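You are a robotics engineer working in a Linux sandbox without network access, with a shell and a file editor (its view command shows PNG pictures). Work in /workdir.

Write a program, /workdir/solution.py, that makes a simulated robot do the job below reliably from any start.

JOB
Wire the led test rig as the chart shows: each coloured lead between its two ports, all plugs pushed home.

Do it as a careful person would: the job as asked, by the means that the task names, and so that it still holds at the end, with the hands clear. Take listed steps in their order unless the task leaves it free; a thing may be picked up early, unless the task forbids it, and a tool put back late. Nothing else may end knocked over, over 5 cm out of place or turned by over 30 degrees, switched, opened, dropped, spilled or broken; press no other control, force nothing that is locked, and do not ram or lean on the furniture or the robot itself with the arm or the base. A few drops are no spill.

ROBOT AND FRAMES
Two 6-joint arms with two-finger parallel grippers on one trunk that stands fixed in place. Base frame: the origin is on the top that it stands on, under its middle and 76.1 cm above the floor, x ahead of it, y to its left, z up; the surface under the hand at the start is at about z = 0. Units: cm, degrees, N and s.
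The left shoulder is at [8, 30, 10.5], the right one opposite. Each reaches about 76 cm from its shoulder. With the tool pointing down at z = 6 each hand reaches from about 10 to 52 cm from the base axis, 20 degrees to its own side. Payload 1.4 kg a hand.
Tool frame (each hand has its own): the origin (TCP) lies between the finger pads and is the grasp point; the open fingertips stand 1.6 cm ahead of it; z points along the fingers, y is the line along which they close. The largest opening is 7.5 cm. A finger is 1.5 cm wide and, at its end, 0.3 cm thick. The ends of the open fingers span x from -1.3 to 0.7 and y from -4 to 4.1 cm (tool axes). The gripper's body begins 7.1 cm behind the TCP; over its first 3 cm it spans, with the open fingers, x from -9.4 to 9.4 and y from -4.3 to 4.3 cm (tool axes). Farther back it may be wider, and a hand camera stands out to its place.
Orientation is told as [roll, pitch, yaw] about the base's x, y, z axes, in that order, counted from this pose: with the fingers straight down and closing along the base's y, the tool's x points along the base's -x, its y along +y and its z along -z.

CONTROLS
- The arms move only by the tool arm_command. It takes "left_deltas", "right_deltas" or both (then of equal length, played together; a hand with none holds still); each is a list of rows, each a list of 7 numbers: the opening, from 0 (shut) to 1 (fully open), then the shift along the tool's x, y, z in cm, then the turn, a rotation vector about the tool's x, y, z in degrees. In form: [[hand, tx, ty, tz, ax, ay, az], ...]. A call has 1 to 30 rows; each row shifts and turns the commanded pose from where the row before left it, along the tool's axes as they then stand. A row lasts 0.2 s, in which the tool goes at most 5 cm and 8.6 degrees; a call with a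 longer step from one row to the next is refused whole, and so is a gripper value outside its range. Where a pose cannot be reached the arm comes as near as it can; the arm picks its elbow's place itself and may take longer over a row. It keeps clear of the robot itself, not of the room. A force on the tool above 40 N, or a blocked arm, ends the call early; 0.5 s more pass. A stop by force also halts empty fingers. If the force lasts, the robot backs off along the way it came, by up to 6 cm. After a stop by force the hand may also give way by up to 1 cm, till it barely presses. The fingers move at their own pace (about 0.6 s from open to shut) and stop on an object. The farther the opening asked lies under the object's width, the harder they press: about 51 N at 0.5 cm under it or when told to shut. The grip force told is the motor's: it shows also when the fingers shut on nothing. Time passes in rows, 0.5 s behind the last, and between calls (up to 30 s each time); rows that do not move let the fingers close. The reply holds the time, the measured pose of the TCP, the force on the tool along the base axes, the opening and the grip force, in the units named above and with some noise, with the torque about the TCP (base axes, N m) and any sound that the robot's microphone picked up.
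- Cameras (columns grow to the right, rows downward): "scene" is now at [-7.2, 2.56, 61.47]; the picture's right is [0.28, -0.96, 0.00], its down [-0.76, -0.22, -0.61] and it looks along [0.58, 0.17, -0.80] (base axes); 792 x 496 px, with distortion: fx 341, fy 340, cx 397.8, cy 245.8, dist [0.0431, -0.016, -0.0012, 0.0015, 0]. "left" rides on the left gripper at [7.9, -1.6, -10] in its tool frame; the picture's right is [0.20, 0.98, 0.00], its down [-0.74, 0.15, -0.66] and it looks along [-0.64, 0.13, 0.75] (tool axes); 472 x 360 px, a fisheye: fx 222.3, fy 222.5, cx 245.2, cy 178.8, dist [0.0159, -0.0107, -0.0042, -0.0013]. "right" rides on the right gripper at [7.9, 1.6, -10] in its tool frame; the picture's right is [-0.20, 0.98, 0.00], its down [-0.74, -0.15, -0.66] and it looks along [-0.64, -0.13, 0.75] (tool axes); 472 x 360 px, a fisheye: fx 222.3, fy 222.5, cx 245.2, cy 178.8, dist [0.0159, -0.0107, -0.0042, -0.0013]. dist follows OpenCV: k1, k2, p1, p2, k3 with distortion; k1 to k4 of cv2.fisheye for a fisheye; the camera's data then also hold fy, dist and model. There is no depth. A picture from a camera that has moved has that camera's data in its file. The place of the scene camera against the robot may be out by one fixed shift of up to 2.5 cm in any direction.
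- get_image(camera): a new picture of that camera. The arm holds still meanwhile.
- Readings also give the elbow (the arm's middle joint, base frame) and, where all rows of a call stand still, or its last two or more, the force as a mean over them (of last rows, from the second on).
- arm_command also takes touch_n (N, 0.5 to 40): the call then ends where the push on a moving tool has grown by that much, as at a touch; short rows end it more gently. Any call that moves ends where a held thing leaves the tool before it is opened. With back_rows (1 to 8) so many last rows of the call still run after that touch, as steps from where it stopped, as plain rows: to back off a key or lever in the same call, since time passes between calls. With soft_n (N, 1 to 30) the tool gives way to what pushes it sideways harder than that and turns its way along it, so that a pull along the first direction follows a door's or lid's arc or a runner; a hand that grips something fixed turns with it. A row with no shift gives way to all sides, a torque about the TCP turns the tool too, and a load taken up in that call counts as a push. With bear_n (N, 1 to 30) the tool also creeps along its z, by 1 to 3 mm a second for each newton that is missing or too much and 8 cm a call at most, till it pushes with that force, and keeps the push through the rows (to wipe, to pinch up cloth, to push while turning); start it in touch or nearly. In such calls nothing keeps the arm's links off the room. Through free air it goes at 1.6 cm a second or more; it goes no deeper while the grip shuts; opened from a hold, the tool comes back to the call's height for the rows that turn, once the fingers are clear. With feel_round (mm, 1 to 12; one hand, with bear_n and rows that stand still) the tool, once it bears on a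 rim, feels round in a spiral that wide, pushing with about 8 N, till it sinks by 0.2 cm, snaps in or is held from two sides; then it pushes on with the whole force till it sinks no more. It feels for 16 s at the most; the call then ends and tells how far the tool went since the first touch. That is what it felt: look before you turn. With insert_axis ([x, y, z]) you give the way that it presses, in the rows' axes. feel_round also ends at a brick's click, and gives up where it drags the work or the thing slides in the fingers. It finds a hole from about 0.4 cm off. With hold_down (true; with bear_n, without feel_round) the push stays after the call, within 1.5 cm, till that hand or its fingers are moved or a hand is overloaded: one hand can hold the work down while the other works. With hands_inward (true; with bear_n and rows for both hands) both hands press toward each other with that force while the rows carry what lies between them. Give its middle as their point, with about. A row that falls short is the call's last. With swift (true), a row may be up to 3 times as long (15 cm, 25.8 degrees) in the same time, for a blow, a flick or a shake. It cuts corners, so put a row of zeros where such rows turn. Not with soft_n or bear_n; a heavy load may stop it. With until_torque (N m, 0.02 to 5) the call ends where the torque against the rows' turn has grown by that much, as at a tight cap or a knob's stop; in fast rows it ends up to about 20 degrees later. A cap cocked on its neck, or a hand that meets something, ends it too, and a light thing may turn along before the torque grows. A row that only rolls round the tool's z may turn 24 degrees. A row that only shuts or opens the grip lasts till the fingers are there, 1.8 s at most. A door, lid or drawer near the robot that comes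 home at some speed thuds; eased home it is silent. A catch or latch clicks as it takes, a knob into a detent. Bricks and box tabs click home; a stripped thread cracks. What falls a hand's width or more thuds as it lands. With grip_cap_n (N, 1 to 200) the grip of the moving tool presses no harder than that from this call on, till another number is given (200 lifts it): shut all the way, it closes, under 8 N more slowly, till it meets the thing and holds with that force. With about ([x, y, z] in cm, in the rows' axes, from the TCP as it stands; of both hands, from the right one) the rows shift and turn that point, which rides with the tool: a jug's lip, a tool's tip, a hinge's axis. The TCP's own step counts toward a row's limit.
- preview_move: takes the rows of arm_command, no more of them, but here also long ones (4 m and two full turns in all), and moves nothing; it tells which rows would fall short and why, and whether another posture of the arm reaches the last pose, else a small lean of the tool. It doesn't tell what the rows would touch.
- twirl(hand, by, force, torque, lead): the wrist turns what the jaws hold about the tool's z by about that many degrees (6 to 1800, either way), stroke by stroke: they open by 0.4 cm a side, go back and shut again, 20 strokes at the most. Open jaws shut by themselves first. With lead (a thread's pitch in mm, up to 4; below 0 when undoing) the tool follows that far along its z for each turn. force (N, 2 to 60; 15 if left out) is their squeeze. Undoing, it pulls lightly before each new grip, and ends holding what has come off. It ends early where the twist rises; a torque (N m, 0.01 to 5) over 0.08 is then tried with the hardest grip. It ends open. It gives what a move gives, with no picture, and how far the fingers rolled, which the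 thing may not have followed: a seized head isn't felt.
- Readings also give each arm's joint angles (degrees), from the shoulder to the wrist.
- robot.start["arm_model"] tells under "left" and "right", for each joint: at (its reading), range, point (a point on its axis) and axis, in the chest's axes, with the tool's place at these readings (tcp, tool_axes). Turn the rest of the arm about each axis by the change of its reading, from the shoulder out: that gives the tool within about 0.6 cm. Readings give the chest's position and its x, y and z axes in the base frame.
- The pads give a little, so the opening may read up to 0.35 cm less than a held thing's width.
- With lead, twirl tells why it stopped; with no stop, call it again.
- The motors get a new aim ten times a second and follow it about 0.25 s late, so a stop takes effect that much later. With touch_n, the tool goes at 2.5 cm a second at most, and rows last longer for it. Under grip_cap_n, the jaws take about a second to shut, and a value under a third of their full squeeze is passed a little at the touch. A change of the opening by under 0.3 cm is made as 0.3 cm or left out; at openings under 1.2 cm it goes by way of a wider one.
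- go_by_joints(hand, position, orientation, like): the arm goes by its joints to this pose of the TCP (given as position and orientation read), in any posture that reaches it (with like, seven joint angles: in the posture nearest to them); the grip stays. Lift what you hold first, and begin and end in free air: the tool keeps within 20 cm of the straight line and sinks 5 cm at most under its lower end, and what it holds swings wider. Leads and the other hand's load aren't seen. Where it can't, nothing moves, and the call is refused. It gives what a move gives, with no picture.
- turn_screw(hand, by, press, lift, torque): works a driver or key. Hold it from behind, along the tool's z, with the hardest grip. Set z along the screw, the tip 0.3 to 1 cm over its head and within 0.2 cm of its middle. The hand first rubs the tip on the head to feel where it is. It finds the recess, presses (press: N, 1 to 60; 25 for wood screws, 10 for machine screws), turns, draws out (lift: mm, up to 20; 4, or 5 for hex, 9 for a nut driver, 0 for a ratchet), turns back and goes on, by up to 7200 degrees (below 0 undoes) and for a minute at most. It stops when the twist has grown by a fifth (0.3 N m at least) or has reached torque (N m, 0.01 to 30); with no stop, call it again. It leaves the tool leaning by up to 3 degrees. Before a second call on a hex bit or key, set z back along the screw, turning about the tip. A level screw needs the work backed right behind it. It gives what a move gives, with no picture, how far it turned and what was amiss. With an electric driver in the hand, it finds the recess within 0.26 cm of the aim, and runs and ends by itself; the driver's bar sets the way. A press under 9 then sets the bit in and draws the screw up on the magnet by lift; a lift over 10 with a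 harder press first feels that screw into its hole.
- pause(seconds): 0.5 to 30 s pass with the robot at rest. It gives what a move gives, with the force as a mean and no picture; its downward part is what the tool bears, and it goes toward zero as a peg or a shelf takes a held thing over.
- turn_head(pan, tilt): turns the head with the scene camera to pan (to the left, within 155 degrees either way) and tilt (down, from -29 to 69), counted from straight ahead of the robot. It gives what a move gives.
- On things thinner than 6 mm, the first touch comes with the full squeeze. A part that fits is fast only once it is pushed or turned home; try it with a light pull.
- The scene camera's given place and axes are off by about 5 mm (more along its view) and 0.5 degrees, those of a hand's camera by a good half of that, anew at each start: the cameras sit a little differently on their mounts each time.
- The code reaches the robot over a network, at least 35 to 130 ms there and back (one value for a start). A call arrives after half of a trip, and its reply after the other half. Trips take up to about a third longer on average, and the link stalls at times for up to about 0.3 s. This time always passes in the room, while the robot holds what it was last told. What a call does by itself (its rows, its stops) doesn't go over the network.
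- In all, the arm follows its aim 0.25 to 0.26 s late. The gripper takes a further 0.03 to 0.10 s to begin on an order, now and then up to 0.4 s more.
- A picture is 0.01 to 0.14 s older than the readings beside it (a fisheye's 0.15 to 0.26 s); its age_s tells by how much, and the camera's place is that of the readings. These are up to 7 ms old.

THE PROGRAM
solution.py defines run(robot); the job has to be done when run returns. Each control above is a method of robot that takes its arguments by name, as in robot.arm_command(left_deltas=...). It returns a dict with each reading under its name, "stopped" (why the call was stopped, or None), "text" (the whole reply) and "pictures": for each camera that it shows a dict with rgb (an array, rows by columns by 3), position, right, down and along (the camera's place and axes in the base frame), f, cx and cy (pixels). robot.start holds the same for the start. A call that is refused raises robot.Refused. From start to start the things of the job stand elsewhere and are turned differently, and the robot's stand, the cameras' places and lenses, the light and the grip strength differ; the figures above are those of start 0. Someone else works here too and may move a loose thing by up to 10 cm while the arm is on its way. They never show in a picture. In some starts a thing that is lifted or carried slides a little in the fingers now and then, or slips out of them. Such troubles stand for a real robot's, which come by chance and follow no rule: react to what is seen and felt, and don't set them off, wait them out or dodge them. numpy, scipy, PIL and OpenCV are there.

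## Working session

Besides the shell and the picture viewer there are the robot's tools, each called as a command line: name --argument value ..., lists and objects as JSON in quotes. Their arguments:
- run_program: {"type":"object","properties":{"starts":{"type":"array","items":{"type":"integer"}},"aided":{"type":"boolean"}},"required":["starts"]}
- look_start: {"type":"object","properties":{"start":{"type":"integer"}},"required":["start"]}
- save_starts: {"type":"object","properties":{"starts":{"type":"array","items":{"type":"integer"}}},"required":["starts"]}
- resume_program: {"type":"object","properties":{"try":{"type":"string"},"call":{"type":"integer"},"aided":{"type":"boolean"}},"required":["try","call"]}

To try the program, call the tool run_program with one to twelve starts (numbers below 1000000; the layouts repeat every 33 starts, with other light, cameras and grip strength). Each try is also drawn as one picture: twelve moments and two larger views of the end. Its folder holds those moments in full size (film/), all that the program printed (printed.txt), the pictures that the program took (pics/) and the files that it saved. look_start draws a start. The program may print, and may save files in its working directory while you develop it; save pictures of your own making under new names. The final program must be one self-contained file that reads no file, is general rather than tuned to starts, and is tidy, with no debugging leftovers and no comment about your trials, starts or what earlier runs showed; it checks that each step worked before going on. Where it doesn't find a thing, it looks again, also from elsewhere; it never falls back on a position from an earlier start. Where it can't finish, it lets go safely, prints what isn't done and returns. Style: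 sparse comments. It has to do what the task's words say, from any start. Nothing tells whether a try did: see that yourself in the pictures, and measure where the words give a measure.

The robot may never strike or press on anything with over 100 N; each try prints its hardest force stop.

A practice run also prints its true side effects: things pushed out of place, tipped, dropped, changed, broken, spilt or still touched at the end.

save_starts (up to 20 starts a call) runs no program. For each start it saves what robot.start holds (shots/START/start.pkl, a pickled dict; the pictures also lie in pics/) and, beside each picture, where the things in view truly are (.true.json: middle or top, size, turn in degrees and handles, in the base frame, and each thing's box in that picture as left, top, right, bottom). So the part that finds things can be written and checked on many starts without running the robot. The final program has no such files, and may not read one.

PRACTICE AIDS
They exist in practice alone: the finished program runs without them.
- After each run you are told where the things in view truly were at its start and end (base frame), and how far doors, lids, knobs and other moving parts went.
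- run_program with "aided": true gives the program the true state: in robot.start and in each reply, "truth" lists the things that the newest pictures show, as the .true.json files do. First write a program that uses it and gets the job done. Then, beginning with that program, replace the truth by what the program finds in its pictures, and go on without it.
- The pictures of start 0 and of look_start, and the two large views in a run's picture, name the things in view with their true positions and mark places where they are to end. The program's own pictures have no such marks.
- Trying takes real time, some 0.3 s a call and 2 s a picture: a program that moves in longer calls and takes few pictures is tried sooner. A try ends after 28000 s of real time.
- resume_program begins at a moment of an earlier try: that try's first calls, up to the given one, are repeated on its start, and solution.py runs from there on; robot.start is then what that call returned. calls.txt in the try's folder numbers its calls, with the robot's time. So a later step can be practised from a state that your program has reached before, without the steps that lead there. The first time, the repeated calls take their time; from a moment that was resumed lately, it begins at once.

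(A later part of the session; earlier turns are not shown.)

```bash
cd /workdir; cat src/00_head* src/10_arm* src/20_rig*
```

```text
"""Wires the LED test rig: every lead between the two ports that the chart gives for its colour.

Lengths are in cm and angles in degrees. The rig frame has its origin on the table, under the middle
of the row of ports; x points into the boxes, y to the left and z up.
"""
import collections
import copy
import functools
import itertools

import cv2
import numpy as np
from scipy.spatial.distance import cdist
from scipy.spatial.transform import Rotation

CHART = {"black": (1, 5), "red": (0, 2), "orange": (3, 4), "yellow": (6, 9), "blue": (7, 10), "green": (8, 12), "purple": (11, 13)}
PORT_Y = 32.1 - np.cumsum([0, 4.2, 6.8, 4.2, 6.6, 4.2, 4.2, 4.2, 6.4, 4.2, 4.2, 4.2, 6.6, 4.2])
PORT_Z = 4.0
PORTS = np.c_[0 * PORT_Y, PORT_Y, 0 * PORT_Y + PORT_Z]
PORT_COLOUR = {port: colour for colour, ports in CHART.items() for port in ports}
PORT_RED = np.array([1, 0, 1, 0, 1, 0, 1, 0, 1, 1, 0, 0, 1, 0], bool)
RING = 0.8
BOX_SIDES = np.array([(34.7, 25.3), (23.7, 14.3), (12.7, -4.7), (-6.3, -23.7), (-25.3, -34.7)])
BOX_HEIGHT = 10.0
BENCH_SIDE = 52.0
HUES = {"red": (-2, 16), "orange": (26, 15), "yellow": (52, 15), "green": (135, 50), "blue": (215, 25), "purple": (272, 28)}
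BODY, FRONT, BACK, TIP = 0.64, 1.5, -1.15, 3.0
CABLE, STEP = 29.5, 0.7
TILT = 40
DOWN = np.diag([-1.0, 1.0, -1.0])


def frame(position, rotation=np.eye(3)):
    T = np.eye(4)
    T[:3, :3], T[:3, 3] = rotation, position
    return T


def turn(vector):
    return Rotation.from_rotvec(vector, degrees=True).as_matrix()


def turn_of(rotation):
    return Rotation.from_matrix(rotation).as_rotvec(degrees=True)


def tool_frame(position, tilt, heading=0.0):
    """The fingers point down, tilted forward by tilt, with the camera behind them."""
    return frame(position, turn([0, 0, heading]) @ turn([0, -tilt, 0]) @ DOWN)


def inv(T):
    return np.linalg.inv(T)


def apply(T, points):
    return np.asarray(points, float) @ T[:3, :3].T + T[:3, 3]


def nudged(T, step):
    """T shifted by step[:3] and turned about its own origin by step[3:], in the outer axes."""
    return frame(T[:3, 3] + step[:3], turn(step[3:]) @ T[:3, :3])


def gap(A, B):
    """The step that takes frame A to frame B."""
    return np.r_[B[:3, 3] - A[:3, 3], turn_of(B[:3, :3] @ A[:3, :3].T)]


def unit(v):
    return v / np.linalg.norm(v, axis=-1, keepdims=True)


def upright(columns):
    u, _, vt = np.linalg.svd(np.array(columns, float).T)
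    return u @ vt


def blur(image, sigma):
    return cv2.GaussianBlur(image, (0, 0), sigma)


class Camera:
    """A picture with its lens and its pose T."""

    def __init__(self, picture):
        self.rgb = np.asarray(picture["rgb"], np.float32)
        self.T = frame(picture["position"], upright([picture[k] for k in ("right", "down", "along")]))
        self.f = np.array([picture["f"], picture["fy"]])
        self.c = np.array([picture["cx"], picture["cy"]])
        self.k = np.array(picture["dist"], float)
        self.fisheye = picture["model"] == "fisheye"

    def at(self, T):
        other = copy.copy(self)
        other.T = T
        return other

    def pixels(self, points):
        q, k = (np.asarray(points, float) - self.T[:3, 3]) @ self.T[:3, :3], self.k
        if self.fisheye:
            r = np.hypot(q[..., 0], q[..., 1]) + 1e-9
            a = np.minimum(np.arctan2(r, q[..., 2]), 1.4)
            s = a * a
            flat = q[..., :2] * (a * (1 + s * (k[0] + s * (k[1] + s * (k[2] + s * k[3])))) / r)[..., None]
        else:
            x, y = q[..., 0] / q[..., 2], q[..., 1] / q[..., 2]
            s = np.minimum(x * x + y * y, 3.0)
            g = 1 + s * (k[0] + s * (k[1] + s * k[4]))
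            flat = np.stack([x * g + 2 * k[2] * x * y + k[3] * (s + 2 * x * x),
                             y * g + k[2] * (s + 2 * y * y) + 2 * k[3] * x * y], -1)
        return flat * self.f + self.c

    def read(self, pixels, image=None):
        """The picture, or another image of its size, at these pixels."""
        p = np.asarray(pixels, np.float32)
        grid = p if p.ndim == 3 else p.reshape(1, -1, 2)
        out = cv2.remap(self.rgb if image is None else image, grid[..., 0], grid[..., 1], cv2.INTER_LINEAR)
        return out.reshape(p.shape[:-1] + out.shape[2:])

    def sample(self, points, image=None):
        return self.read(self.pixels(points), image)


class Link:
    """Passes calls on to the robot and keeps what its microphone has heard."""

    def __init__(self, robot):
        self.robot, self.start, self.Refused, self.sounds = robot, robot.start, robot.Refused, []

    def __getattr__(self, name):
        def call(**arguments):
            reply = getattr(self.robot, name)(**arguments)
            self.sounds += [sound for sound in ("snap", "pop") if sound in str(reply.get("heard"))]
            return reply
        return call


class Arm:
    """One arm, steered in joint space so that each joint's friction can be made up for."""

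    JOINTS = [0, 1, 3, 4, 5, 6]
    FRICTION = np.array([0.35, 0.9, 0.85, 1.0, 0.7, 0.6])
    STIFFNESS = np.array([80, 80, 80, 10, 10, 10])
    JITTER = 0.15

    def __init__(self, robot, side):
        self.robot, self.side = robot, side
        self.sign = 1 if side == "left" else -1
        model, chest = robot.start["arm_model"][side], np.array(robot.start["chest position"])
        self.zero, self.limits, points, axes = (np.array(model[k])[self.JOINTS] for k in ("at", "range", "point", "axis"))
        self.points, self.axes = points + chest, unit(axes)
        self.home = frame(model["tcp"] + chest, upright(model["tool_axes"]))
        self.lag, self.load = np.array([-self.FRICTION, self.FRICTION]), np.zeros(6)
        self.take(robot.start)
        self.aim = self.q.copy()
        self.mount = inv(self.pose) @ Camera(robot.start["pictures"][side]).T
        self.opening = 0.0 if self.squeeze > 5 else min(self.width, 7.5)
        self.stopped = None

    def take(self, reply):
        rotation = Rotation.from_euler("xyz", reply[self.side + "_orientation"], degrees=True).as_matrix()
        self.q = self.solve(frame(reply[self.side + "_position"], rotation @ DOWN),
                            np.array(reply[self.side + "_joint angles"])[self.JOINTS])
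        self.width, self.squeeze = reply[self.side + "_grip_width"], reply[self.side + "_grasp_force"]
        self.force = np.array(reply[self.side + "_ft_force"])

    def chain(self, q):
        """The tool's frame, and the axis and the place of each joint."""
        R, t, axes, points = np.eye(3), np.zeros(3), [], []
        for axis, point, r in zip(self.axes, self.points, turn(self.axes * (q - self.zero)[:, None])):
            axes.append(R @ axis)
            points.append(R @ point + t)
            t, R = t + R @ (point - r @ point), R @ r
        return frame(t, R) @ self.home, np.array(axes), np.array(points)

    def forward(self, q):
        """The tool's frame and its Jacobian, in cm and degrees per degree."""
        T, axes, points = self.chain(q)
        return T, np.vstack([np.radians(np.cross(axes, T[:3, 3] - points)).T, axes.T])

    def solve(self, T, seed):
        q = np.array(seed, float)
        for _ in range(40):
            now, J = self.forward(q)
            error = gap(now, T)
            if np.abs(error).max() < 1e-3:
                break
            step = np.linalg.solve(J.T @ J + 1e-5 * np.eye(6), J.T @ error)
            q += step * min(1, 20 / np.abs(step).max())
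        return q

    def margin(self, T, middle):
        """How many degrees the joints have left at this pose; below zero it is out of reach.

        The arm has to stay over the bench, whose middle is at this y and which has a wall on its right,
        and the hand's camera clear of the arm's own foot."""
        q = self.solve(T, self.zero)
        reached, _, (foot, _, elbow, *wrist) = self.chain(q)
        camera = (T @ self.mount)[:3, 3]
        ahead, aside = camera[:2] - foot[:2]
        cramped = np.hypot(ahead, aside) < 6.5 or camera[2] < 14.5 and (np.hypot(ahead, aside) < 9.5 or ahead < 7.7 and abs(aside) < 14.5)
        room = BENCH_SIDE + min(1.2 * elbow[1] - 0.2 * wrist[0][1] - middle - 5.5, -abs(camera[1] - middle) - 4,
                                *(-abs(point[1] - middle) - 6.5 for point in wrist))
        if cramped or room < 0 or np.abs(gap(reached, T)).max() > 0.05:
            return -90.0
        return min((q - self.limits[:, 0]).min(), (self.limits[:, 1] - q).min())

    @property
    def pose(self):
        return self.forward(self.q)[0]

    def rows(self, aims):
        rows, last = [], self.forward(self.aim)[0]
        for aim in aims:
            aim = np.clip(aim, self.limits[:, 0] + 0.5, self.limits[:, 1] - 0.5)
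            step = gap(last, self.forward(aim)[0])
            parts = int(max(np.linalg.norm(step[:3]) / 4.6, np.linalg.norm(step[3:]) / 8.0)) + 1
            for q in np.linspace(self.aim, aim, parts + 1)[1:]:
                T = self.forward(q)[0]
                step = inv(last) @ T
                rows.append([float(v) for v in (self.opening / 7.5, *step[:3, 3], *turn_of(step[:3, :3]))])
                last = T
            self.aim = aim
        return rows

    def play(self, aims, **guard):
        rows = self.rows(aims)
        self.stopped = None
        for first in range(0, len(rows), 30):
            reply = self.robot.arm_command(**{self.side + "_deltas": rows[first:first + 30]}, **guard)
            self.take(reply)
            if reply["stopped"] or "out of reach" in reply["text"]:
                self.stopped = reply["stopped"] or "out of reach"
                self.aim = self.q.copy()
                break

    def lead(self, direction):
        """How far the aim has to lie from each joint for it to move in this direction, or to rest."""
        return self.load + self.lag.mean(0) + np.clip(direction, -1, 1) * (self.lag[1] - self.lag[0]) / 2

    def learn(self, direction):
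        for j in np.flatnonzero(np.abs(direction) >= 1):
            way = int(direction[j] > 0)
            bounds = np.sort(np.sign(direction[j]) * (self.FRICTION[j] + np.array([-0.7, 0.9])))
            surprise = np.clip(self.aim[j] - self.load[j] - self.q[j], *bounds) - self.lag[way, j]
            self.lag[way, j] += 0.5 * surprise
            if self.load.any():
                self.lag[1 - way, j] += 0.5 * surprise

    def strain(self, point, force):
        """How far the aim has to lie from each joint for this point of the tool to press with this force."""
        T, J = self.forward(self.q)
        torque = np.degrees(J[:3].T @ force) + J[3:].T @ np.cross(T[:3, :3] @ point, force)
        return np.degrees(torque / 100 / self.STIFFNESS)

    def line(self, poses, pace):
        """Joint angles along straight lines through the poses, pace cm a row."""
        path, last = [self.q], self.pose
        for T in poses:
            step = gap(last, T)
            n = int(max(np.linalg.norm(step[:3]) / pace, np.linalg.norm(step[3:]) / 6.0)) + 1
            for i in range(1, n + 1):
                path.append(self.solve(nudged(last, step * i / n), path[-1]))
            last = T

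    def aims(self, poses, pace):
        path = self.line(poses, pace)
        way, aims = np.zeros(6), []
        for step, q in zip(np.diff(path, axis=0), path[1:]):
            way = np.clip(way + step / 0.15, -1, 1)
            aims.append(q + self.lead(way))
        return aims

    def move(self, *poses, pace=3.5, **guard):
        aims = self.aims(poses, pace)
        self.play(aims + aims[-1:], **guard)

    def trim(self, target, point, scale):
        """One small correction toward the target, by those joints that gain more than they jitter.

        point is what matters, in the tool's frame; scale holds the errors that count alike."""
        now, J = self.forward(self.q)
        lever = now[:3, :3] @ point
        J = np.vstack([J[:3] + np.radians(np.cross(J[3:].T, lever)).T, J[3:]]) / scale[:, None]
        error = gap(now @ frame(point), target @ frame(point)) / scale
        best = (error @ error, np.zeros(6))
        for used in itertools.product([0, 1], repeat=6):
            A = J * used
            step = np.linalg.solve(A.T @ A + 0.05 * np.eye(6), A.T @ error)
            cost = np.sum((error - A @ step) ** 2) + 0.05 * step @ step + 0.5 * self.JITTER ** 2 * np.sum(A * A)
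            if cost < best[0] or not best[1].any():
                best = (cost, step)
        way = np.sign(best[1].round(3))
        self.play([self.q + best[1] + self.lead(way)] * 2)
        self.learn(way)

    def miss(self, target, point, scale):
        return np.abs(gap(self.pose @ frame(point), target @ frame(point)) / scale).max()

    def settle(self, target, point, scale, tries=4):
        for _ in range(tries):
            if self.miss(target, point, scale) < 1:
                break
            self.trim(target, point, scale)

    def sync(self):
        """Makes the robot's commanded pose known."""
        T = self.forward(self.aim)[0]
        rpy = Rotation.from_matrix(T[:3, :3] @ DOWN).as_euler("xyz", degrees=True)
        self.take(self.robot.go_by_joints(hand=self.side, position=T[:3, 3].tolist(), orientation=rpy.tolist()))

    def grip(self, opening, squeeze=200):
        self.opening = opening
        self.play([self.aim] * 2, grip_cap_n=squeeze)

    def ease(self):
        self.load = np.zeros(6)
        self.play(list(np.linspace(self.aim, self.q, 4)[1:]))


def ring_maps(image):
    """How much each place of a picture with 0.2 cm cells looks like a black ring, and like a red one."""
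    light = np.log(image + 8)
    spots = blur(light, 2) - blur(light, 5)
    dark, red = np.clip(-spots[..., 1], -0.3, 0.3), np.clip(spots[..., 0] - spots[..., 1], -0.25, 0.25)
    return dark - np.abs(red), dark + 2 * red


def find_rig(camera):
    """The rig's frame from the scene picture, by the pattern of its ports, and how clear that was."""
    cell = 0.2
    x, y = np.meshgrid(np.arange(30, 60, cell), np.arange(-55, 55, cell), indexing="ij")
    maps = ring_maps(camera.sample(np.dstack([x, y, 0 * x + PORT_Z])))
    best = (-np.inf, None)
    for yaw in np.arange(-12, 12.1, 0.5):
        score = 0
        for offset, is_red in zip(np.outer(PORT_Y, turn([0, 0, yaw])[:2, 1]) / cell, PORT_RED):
            shift = np.float32([[1, 0, offset[1]], [0, 1, offset[0]]])
            score = score + cv2.warpAffine(maps[int(is_red)], shift, x.shape[::-1],
                                           flags=cv2.WARP_INVERSE_MAP | cv2.INTER_LINEAR)
        i = np.unravel_index(score.argmax(), score.shape)
        if score[i] > best[0]:
            best = (score[i], frame([x[i], y[i], 0], turn([0, 0, yaw])))
    return best[1], best[0]
```

```bash
cd /workdir; cat src/30_face* src/40_plug* src/45* src/50*
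```

```text
def slide(eye, points):
    """How points of the face shift in y and z, per cm and degree that the camera is nudged."""
    ray = points - eye
    v = np.stack([np.broadcast_to(e, ray.shape) for e in np.eye(3)] + [np.radians(np.cross(e, ray)) for e in np.eye(3)], -1)
    return v[..., 1:, :] - (ray[..., 1:] / ray[..., :1])[..., None] * v[..., :1, :]


def search_ports(camera, spread):
    """A rough pose of a hand camera, from the row of red and black rings alone."""
    cell, rng = 0.2, np.random.default_rng(0)
    y, z = np.meshgrid(np.arange(-45, 45, cell), np.arange(-6, 14, cell))
    for scale in (1, 0.3):
        maps = ring_maps(camera.sample(np.dstack([0 * y, y, z])))
        seen = np.flatnonzero(np.abs(PORT_Y - camera.T[1, 3]) < -1.1 * camera.T[0, 3])
        shift = slide(camera.T[:3, 3], PORTS)
        steps = rng.normal(size=(150000, 6)) * scale
        for jitter in (0.2, 0.1, 0.05, 0.02):
            score = -0.02 * np.sum(steps ** 2, 1)
            for i in seen:
                u, v = np.rint((PORTS[i, 1:] - steps * spread @ shift[i].T - [y[0, 0], z[0, 0]]) / cell).astype(int).T
                score += maps[int(PORT_RED[i])][v.clip(0, y.shape[0] - 1), u.clip(0, y.shape[1] - 1)]
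            best = steps[np.argsort(-score)[:200]]
            steps = np.vstack([best, np.repeat(best, 100, 0) + rng.normal(size=(20000, 6)) * jitter * scale])
        camera = camera.at(nudged(camera.T, best[0] * spread))
    return camera


def match(patch, window):
    """The patch's offset from the window's middle in rows and columns, and the share of the contrast that it explains."""
    fit = spread = 0
    for want, have in zip(cv2.split(patch), cv2.split(window - window.mean((0, 1)))):
        want, flat = want - want.mean(), np.ones_like(want)
        fit = fit + cv2.matchTemplate(have, want, cv2.TM_CCORR) ** 2 / (np.sum(want * want) + 1)
        spread = spread + cv2.matchTemplate(have * have, flat, cv2.TM_CCORR) - cv2.matchTemplate(have, flat, cv2.TM_CCORR) ** 2 / flat.size
    share = fit / (spread + 4 * patch.size)
    peak = np.unravel_index(share.argmax(), share.shape)
    offset = np.zeros(2)
    for axis, (line, i) in enumerate(zip((share[:, peak[1]], share[peak[0]]), peak)):
        if 0 < i < len(line) - 1:
            offset[axis] = i - len(line) // 2 + (line[i - 1] - line[i + 1]) / (2 * (line[i - 1] - 2 * line[i] + line[i + 1]) - 1e-9)
        elif len(line) > 1:
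            return offset, 0.0
    return offset, share[peak]


class Face:
    """The front of the boxes as a flat picture, against which a hand camera finds its own pose.

    A mark is a patch of it: y, z, half its width and height, and whether it tells y and z."""

    CELL = 0.1
    Y, Z = np.arange(39, -39, -CELL), np.arange(12.5, -3.5, -CELL)

    def __init__(self):
        y, z = np.meshgrid(self.Y, self.Z)
        self.points = np.dstack([0 * y, y, z])
        ring = RING - np.hypot(np.abs(y[..., None] - PORT_Y).min(-1), z - PORT_Z)
        box = np.max([np.minimum(left - y, y - right) for left, right in BOX_SIDES], 0)
        shape = sum(np.clip(d / self.CELL + 0.5, 0, 1) for d in (ring, box))
        self.picture = blur(np.float32(np.dstack([100 * shape] * 3)), 0.8)
        self.rings = [(y, PORT_Z, 1.1, 1.1, 1, 1) for y in PORT_Y]
        self.marks = [(y, z, 0.4, 0.8, 1, 0) for y in BOX_SIDES.ravel() for z in (1.4, 3.1, 4.8, 6.5, 8.2)]

    def learn(self, cameras):
        """Takes each stretch of the face, with its lettering, from the picture that sees it most squarely."""
        shares = np.array([np.exp(-np.abs(self.Y - c.T[1, 3]) / 0.7) for c in cameras])
        self.picture = blur(np.float32(sum(c.sample(self.points) * s[:, None] for c, s in zip(cameras, shares / shares.sum(0)))), 0.7)
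        self.marks = [(y, PORT_Z + 2.1, 1.6, 1.0, 1, 1) for y in PORT_Y] + [(y, 0.1, 1.2, 0.4, 0, 1) for y in PORT_Y]
        self.marks += [(y + d, PORT_Z + 4.5, 1.2, 0.8, 1, 1) for y in BOX_SIDES.mean(1) for d in (-2, 0, 2)]

    def offsets(self, camera, reach, hidden):
        """Each mark that is seen: its place, how far off it shows in y and z, and how sure that is."""
        seen, eye, found = blur(camera.sample(self.points), 0.7), camera.T[:3, 3], []
        for y, z, wide, high, tells_y, tells_z in [m for i, m in enumerate(self.rings) if i not in hidden] + self.marks:
            ray = np.array([0, y, z]) - eye
            blurred = np.linalg.norm(ray) / unit(ray)[0] / camera.f[0]
            if unit(ray)[0] > 0.45:
                u, v, w, h, a, b = np.rint(np.array([self.Y[0] - y, self.Z[0] - z, wide, high, reach * tells_y, reach * tells_z]) / self.CELL).astype(int)
                offset, share = match(self.picture[v - h:v + h + 1, u - w:u + w + 1], seen[v - h - b:v + h + b + 1, u - w - a:u + w + a + 1])
                if share > 0.6:
                    doubt = (blurred * (0.15 + 1.0 * (1 - share)) + 0.005) * (1 if tells_y and tells_z else 3)
                    found.append([0, y, z, *(-offset[::-1] * self.CELL), tells_y / doubt, tells_z / doubt])
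        return np.split(np.reshape(found, (-1, 7)), [3, 5], 1)

    def align(self, camera, prior, spread, hidden=(), reaches=(1.5, 0.5, 0.3)):
        """The camera where its picture fits the face, the covariance of its pose, and how many marks agree."""
        for reach in reaches:
            points, offsets, sureness = self.offsets(camera, reach, hidden)
            A, step = slide(camera.T[:3, 3], points), np.zeros(6)
            for slack in reach * 0.6 ** np.arange(12):
                misses = offsets + A @ step
                weights = sureness ** 2 / (1 + (slack * sureness) ** 2)
                weights /= (1 + np.sum(weights * misses ** 2, 1, keepdims=True) / 9) ** 2
                H = np.einsum("nia,ni,nib->ab", A, weights, A) + np.diag(spread ** -2.0)
                step = np.linalg.solve(H, gap(camera.T, prior) / spread ** 2 - np.einsum("nia,ni->a", A, weights * offsets))
            camera = camera.at(nudged(camera.T, step))
        self.debug = points, misses, sureness
        return camera, np.linalg.inv(H), int(np.sum((np.abs(misses * sureness).max(1) < 3) & (sureness.min(1) > 0)))


def plug_axis(plugs):
    """A plug, or a piece of its cable, is told as x, y, z of its middle, its heading and its rise."""
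    heading, rise = np.radians(plugs[..., 3]), np.radians(plugs[..., 4])
    return np.stack([np.cos(heading) * np.cos(rise), np.sin(heading) * np.cos(rise), np.sin(rise)], -1)


def plug_frame(plug):
    return frame(plug[:3], turn([0, 0, plug[3]]) @ turn([0, -plug[4], 0]))


def along_plug(plugs, distances):
    return plugs[:, None, :3] + np.array(distances)[:, None] * plug_axis(plugs)[:, None]


def flat(plug):
    return np.array([plug[0], plug[1], BODY, plug[3], 0])


def seated(port):
    return np.array([-FRONT, PORT_Y[port], PORT_Z, 0, 0])


def outline(eye, plugs):
    """Points round the outline of each plug's body as seen from the eye, and the outward directions there."""
    centre, axis = plugs[:, None, :3], plug_axis(plugs)[:, None]
    toward = eye - centre
    toward = toward - np.sum(toward * axis, -1, keepdims=True) * axis
    distance = np.linalg.norm(toward, axis=-1, keepdims=True)
    edge = np.arccos(np.minimum(BODY / distance, 0.95))
    front, rear, side = np.linspace(-0.75, 0.75, 6), np.array([-0.8, -0.6, -0.4, 0.4, 0.6, 0.8]), np.repeat([-1, 1], 5)
    angle = np.concatenate([edge * side[:, None], edge * front[:, None], np.pi + (np.pi - edge) * rear[:, None]], 1)
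    along = np.r_[np.tile(np.linspace(BACK + 0.2, FRONT - 0.2, 5), 2), FRONT + 0 * front, BACK + 0 * rear][:, None]
    radial = np.cos(angle) * toward / distance + np.sin(angle) * np.cross(axis, toward / distance)
    points = centre + along * axis + BODY * radial
    tangent = np.where((np.arange(len(along)) < len(side))[:, None], axis, np.cross(axis, radial))
    outward = unit(np.cross(tangent, points - eye))
    return points, outward * np.sign(np.sum(outward * (points - centre), -1, keepdims=True))


def climb(score, starts, spread, rounds=7):
    """The best place near the starts, by ever finer random steps."""
    rng = np.random.default_rng(0)
    best = np.atleast_2d(starts)
    for n in range(rounds):
        tried = np.vstack([best, best[rng.integers(len(best), size=500)] + rng.normal(size=(500, len(spread))) * spread * 0.62 ** n])
        scores = score(tried, n)
        best = tried[np.argsort(-scores)[:12]]
    return best.mean(0), scores.max()


class View:
    """A placed picture with, for each pixel, how much it looks like each lead and like the bare table."""

    def __init__(self, camera):
        self.camera, self.eye = camera, camera.T[:3, 3]
        x, y = np.meshgrid(np.arange(-25, -1, 0.5), np.arange(-36, 36, 0.5))
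        table = camera.sample(np.dstack([x, y, 0 * x])).reshape(-1, 3)
        white = np.median(table[table.min(1) >= 0.7 * np.percentile(table.min(1), 99)], 0) + 1
        hue, saturation, value = cv2.split(cv2.cvtColor(blur(camera.rgb, 0.6) / white, cv2.COLOR_RGB2HSV))
        vivid = saturation * value / (value + 0.05)
        self.bare = np.clip((0.4 - saturation) / 0.15, 0, 1) * np.clip((value - 0.35) / 0.2, 0, 1)
        self.like = {colour: np.clip(vivid / 0.6, 0, 1.2) * np.exp(-(((hue - middle + 180) % 360 - 180) / width) ** 4)
                     for colour, (middle, width) in HUES.items()}
        self.like["black"] = np.clip(np.log(0.8 / (value + 0.02)) / 1.5, 0, 1.3) * np.clip((0.6 - vivid) / 0.25, 0, 1)

    def shows(self, colour, points):
        return self.camera.sample(points, self.like[colour])

    def contrast(self, colour, plugs, reach):
        """How clearly the colour falls off across each point of the plugs' outlines."""
        points, outward = outline(self.eye, plugs)
        step = outward * np.linalg.norm(points - self.eye, axis=-1, keepdims=True) * reach / self.camera.f[0]
        return self.shows(colour, points - step) - self.shows(colour, points + step)

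    def ridge(self, colour, pieces):
        """How clearly a cable shows at each of these pieces."""
        points = along_plug(pieces, [-STEP / 3, STEP / 3]) * [1, 1, 0] + [0, 0, 0.25]
        across = 0.7 * np.cross(plug_axis(pieces), [0, 0, 1])[:, None]
        middle, left, right = (self.shows(colour, points + side * across).mean(1) for side in (0, 1, -1))
        return middle - (left + right) / 2

    def fit_plug(self, colour, guess, doubt):
        """The plug on the table near the guess whose outline fits best, and how well; doubt is along and across it."""
        def plugs(steps):
            moved = guess + np.c_[steps[:, :3] @ turn([0, 0, guess[3]]).T, steps[:, 3:]]
            moved[:, 2] = BODY + FRONT * np.abs(plug_axis(moved)[:, 2])
            return moved

        def score(steps, n):
            far = np.sum((steps / (doubt + 1e-9)) ** 2, 1)
            return self.contrast(colour, plugs(steps), max(3.0 * 0.7 ** n, 1.0)).mean(1) - 0.01 * far
        step, clear = climb(score, np.zeros(5), doubt)
        return plugs(step[None])[0], clear

    def fit_cable(self, colour, guess):
        """The piece of cable beside the guess that shows best, and how clearly."""
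        aside = np.linspace(-1, 1, 21)
        pieces = guess + np.outer(aside, np.r_[plug_frame(guess)[:3, 1], 0, 0])
        clear = self.ridge(colour, pieces) - 0.1 * aside ** 2
        return pieces[clear.argmax()], clear.max()

    def follow(self, colour, plug, steps):
        """The likeliest ways of a cable from this plug backward, a piece for each STEP, and their scores up to each piece."""
        paths = (flat(plug) - np.outer([0, STEP, 2 * STEP], np.r_[plug_axis(flat(plug)), 0, 0]))[None]
        scores, bends = np.zeros((1, 3)), np.linspace(-30, 30, 9)
        for _ in range(steps):
            parent, bend = np.repeat(np.arange(len(paths)), len(bends)), np.tile(bends, len(paths))
            pieces = paths[parent, -1] + np.outer(bend, [0, 0, 0, 1, 0])
            pieces[:, :3] -= STEP * unit(plug_axis(pieces) + plug_axis(paths[parent, -1]))
            total = scores[parent, -1] + np.clip(self.ridge(colour, pieces), 0, 0.4) * (pieces[:, 0] < -1) - 0.07 - (bend / 50) ** 2
            order = np.argsort(-total)
            cells = np.rint(pieces[order] / [0.2, 0.2, 1, 10, 1])
            keep = order[np.sort(np.unique(cells, axis=0, return_index=True)[1])[:150]]
            paths = np.concatenate([paths[parent[keep]], pieces[keep, None]], 1)
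            scores = np.c_[scores[parent[keep]], total[keep]]
        return paths, scores

    def trace(self, colour, plug):
        """The lead from this plug backward, as far as it shows."""
        paths, scores = self.follow(colour, plug, 16)
        best, last = np.unravel_index(scores.argmax(), scores.shape)
        return paths[best, :max(last + 1, 3)]

    def find_plugs(self, colour):
        """What may be a plug of this colour on the table, the clearest first: a thick body with a cable at one end only."""
        around = np.array([[2.2 * np.cos(a), 2.2 * np.sin(a), -BODY] for a in np.radians(np.arange(0, 360, 15))])

        def score(plugs, n):
            edges = np.minimum(self.contrast(colour, plugs, max(2.0 * 0.8 ** n, 1.2)), 0.5)
            return (edges.mean(1) + 0.5 * np.min([part.mean(1) for part in np.split(edges, [5, 10, 16], 1)], 0)
                    + 0.3 * np.minimum(self.shows(colour, along_plug(plugs, [-0.8, 0, 0.8])), 0.8).mean(1))

        x, y = np.meshgrid(np.arange(-31, -0.5, 0.2), np.arange(3 - BENCH_SIDE, BENCH_SIDE - 3, 0.2))
        solid = cv2.morphologyEx(self.shows(colour, np.dstack([x, y, 0 * x + BODY])), cv2.MORPH_OPEN, np.ones((4, 4)))
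        solid = blur(cv2.morphologyEx(solid, cv2.MORPH_TOPHAT, np.ones((15, 15))), 2)
        peaks = np.argwhere((solid == cv2.dilate(solid, np.ones((7, 7)))) & (solid > 0.2))
        found = []
        for i, j in sorted(peaks, key=lambda p: -solid[tuple(p)])[:30]:
            starts = np.array([[x[i, j], y[i, j], BODY, heading, 0] for heading in range(-90, 90, 15)])
            plug, clear = climb(score, starts, np.array([0.5, 0.5, 0, 10, 0]), 5)
            ways = np.array([plug, np.r_[along_plug(plug[None], [FRONT + BACK])[0, 0], plug[3] % 360 - 180, 0]])
            cable = (np.array([self.follow(colour, way, 9)[1].max() / 9 for way in ways]) + 0.05 * plug_axis(ways)[:, 0]
                     + 0.3 * np.minimum(self.shows(colour, along_plug(ways, [-1.9, -2.4, -2.9])), 0.6).mean(1))
            plug = ways[cable.argmax()]
            clear += 0.6 * np.ptp(cable) - max(0.5 - self.camera.sample(plug[:3] + around, self.bare).mean(), 0)
            if along_plug(plug[None], [BACK, TIP])[..., 0].max() < 0.8 and abs(plug[1]) < BENCH_SIDE - 4:
                found.append((plug, clear))
        found.sort(key=lambda f: -f[1])
        spines = along_plug(np.reshape([plug for plug, _ in found], (-1, 5)), np.arange(-3, 3.1, 0.5))
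        return [f for i, f in enumerate(found) if np.all(np.linalg.norm(spines[:i] - f[0][:3], axis=-1) > 0.9)]

    def things(self, colours, own=None):
        """An image of the leads of these colours; own is a colour and a traced part of its lead that is left out."""
        image = np.zeros_like(self.bare)
        for colour in colours:
            part = cv2.morphologyEx(self.like[colour], cv2.MORPH_TOPHAT, np.ones((15, 15)))
            if own and own[0] == colour:
                scale = self.camera.f[0] / np.linalg.norm(own[1][0, :3] - self.eye)
                for line, width in ((along_plug(own[1][:1], [BACK, FRONT])[0], 2.1), (own[1][:, :3] - [0, 0, 0.4], 1.3)):
                    cv2.polylines(part, [np.int32(self.camera.pixels(line) * 8)], False, 0, int(width * scale), shift=3)
            image = np.maximum(image, part)
        return image


OUTER_EDGE = np.array([(0.77, 5.7, -4.27), (0.81, 4.41, -1.21), (0.59, 4.08, 1.73)])
INNER_EDGE = np.array([(-2.55, 3.75, -1.27), (-0.77, 3.75, 1.06), (0.03, 3.75, 1.73)])
OPENING = 2.2
HAND_LINES = np.array([[(-0.8, 1.5, 1.1), (-5.4, 1.8, -5)], [(-0.8, 0, 1.1), (-5.4, 0, -5)], [(0.6, 1.5, 1.7), (0.8, 1.9, -1.2)],
                       [(0.8, 1.9, -1.2), (0.8, 4.3, -7.1)], [(-9.4, 4.3, -7.1), (9.4, 4.3, -7.1)]])
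HAND_POINTS = np.vstack([np.linspace(a, b, 15) * [1, side, 1] for a, b in HAND_LINES for side in (1, -1)])


def clearance(pose, filled):
    """How much room the gripper leaves to the boxes and to the plugs in them, on the hand's way down to this pose."""
    x, y, z = apply(pose @ tool_frame([0, 0, 0], TILT), HAND_POINTS).T
    room = np.max([-x, z - BOX_HEIGHT, np.abs(y) - BOX_SIDES.max()], 0)
    for port in filled:
        room = np.minimum(room, np.maximum(np.hypot(np.minimum(x + 3.1, 0), y - PORT_Y[port]), z - PORT_Z) - BODY)
    return room.min()


def finger_fit(cameras, shifts, reach):
    """How well the edges of the open fingers show, with the cameras shifted so in the tool's frame."""
    total = 0
    for edge, out in ((OUTER_EDGE, 1), (INNER_EDGE, -1)):
        line = np.vstack([np.linspace(a, b, 6) for a, b in zip(edge, edge[1:])])
        for side in (1, -1):
            points, step = line * [1, side, 1] - shifts[:, None], np.array([0, out * side * reach, 0])
            for camera in cameras:
                light = blur(camera.rgb.mean(2), 0.6)
                inner, outer = camera.sample(points - step, light), camera.sample(points + step, light)
                total = total + (outer - inner).mean(1) / light.std()
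    return total / len(cameras) / 4


def true_mount(cameras):
    """Where a hand camera sits in the tool's frame, from pictures of its open fingers."""
    shift, clear = climb(lambda shifts, n: finger_fit(cameras, shifts, max(0.3 * 0.7 ** n, 0.06)), np.zeros(3), np.full(3, 0.3), 9)
    return frame(shift) @ cameras[0].T, clear


class Hand:
    """An arm with its camera. Its poses are true ones in the rig frame: level at the working tilt, x ahead.

    The readings are off by what each joint is off; that is learned from every look at the boxes."""

    LEVEL = inv(tool_frame([0, 0, 0], TILT))
    DOUBT = np.r_[0.7, 0.7, 0.7, 3, 3, 3, 1.5, 1.5, 0.3, 0.4, 0.3, 0.3, 0.3]
    NOISE = np.r_[0.2, 0.12, 0.12, 0.3, 0.5, 0.5]

    def __init__(self, arm, rig, face, filled):
        self.arm, self.rig, self.face, self.filled = arm, rig, face, filled
        self.mount = inv(self.LEVEL) @ arm.mount
        self.normal, self.sum = np.diag(self.DOUBT ** -2.0), np.zeros(len(self.DOUBT))
        self.last = (arm.q, np.zeros(6))
        self.marks = 0

    def causes(self, q):
        """How joint offsets, the rig's true place and the camera's seat show in the tool's pose."""
        T, J = self.arm.forward(q)
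        A = np.c_[J, np.zeros((6, 7))]
        A[:3, 6:9], A[5, 9], A[:3, 10:] = np.eye(3), 1, T[:3, :3]
        A[:3, 9] = np.radians(np.cross([0, 0, 1], T[:3, 3] - self.rig[:3, 3]))
        return A

    def error(self, q):
        recent = self.last[1] * np.exp(-np.sum((q - self.last[0]) ** 2) / 25 ** 2)
        return self.causes(q) @ np.linalg.solve(self.normal, self.sum) + recent

    @property
    def pose(self):
        return inv(self.rig) @ nudged(self.arm.pose, self.error(self.arm.q)) @ self.LEVEL

    def reading(self, pose):
        """The tool's pose as it will be read when the hand is at this one."""
        T = self.rig @ pose @ inv(self.LEVEL)
        return nudged(T, -self.error(self.arm.solve(T, self.arm.zero)))

    def go(self, *poses, **how):
        self.arm.move(*map(self.reading, poses), **how)

    def reaches(self, *poses):
        return min(self.arm.margin(self.reading(pose), self.rig[1, 3]) for pose in poses)

    def hides(self, eye, point):
        """Whether the gripper, its camera or the shoulder stands on the line from the eye to the point."""
        parts = np.vstack([apply(self.pose @ inv(self.LEVEL), [[0, 0, -2], [0, 0, -9], [5, 0, -9], [9, 0, -10]]),
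                           apply(inv(self.rig), self.arm.points[1] * [1, 1, 0.6])]) - eye
        sizes = np.array([3, 6, 4, 4, 12])
        return np.any((np.linalg.norm(np.cross(parts, unit(point - eye)), axis=1) < sizes) & (np.linalg.norm(parts, axis=1) > 2 * sizes))

    def snap(self):
        side = self.arm.side
        return Camera(self.arm.robot.get_image(camera=side)["pictures"][side]).at(self.pose @ self.mount)

    def seat(self, cameras):
        """Finds how the camera sits on the hand, from pictures of the open fingers."""
        self.mount = inv(self.LEVEL) @ true_mount([c.at(self.arm.mount) for c in cameras])[0]

    def correct(self, camera, q):
        """Learns from a picture whose true pose is known, taken at these joint angles."""
        A = self.causes(q)
        error = gap(self.arm.forward(q)[0], self.rig @ camera.T @ inv(self.mount) @ inv(self.LEVEL))
        weighed = A.T / self.NOISE ** 2 * (1 if np.abs(q - self.last[0]).max() > 3 or not self.sum.any() else 0.1)
        self.normal, self.sum = self.normal + weighed @ A, self.sum + weighed @ error
        self.last = (q, error - A @ np.linalg.solve(self.normal, self.sum))

    def look(self, *hidden):
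        """A new picture, placed by the boxes if enough marks on them agree."""
        guess, spread = self.snap(), np.array([0.7, 0.7, 0.7, 1.5, 1.5, 1.5])
        best = (0, guess)
        for y, z in ((0, 0), (1.5, 0), (-1.5, 0), (0, 1.5), (0, -1.5)):
            camera, _, marks = self.face.align(guess.at(frame([0, y, z]) @ guess.T), guess.T, spread, {*self.filled, *hidden})
            step = np.abs(gap(guess.T @ inv(self.mount), camera.T @ inv(self.mount)))
            if marks > max(best[0], 4) and step[:3].max() < 2.2 and step[3:].max() < 6:
                best = (marks, camera)
            if best[0] >= 8:
                break
        self.marks, camera = best
        if self.marks:
            self.correct(camera, self.arm.q)
        return camera
```

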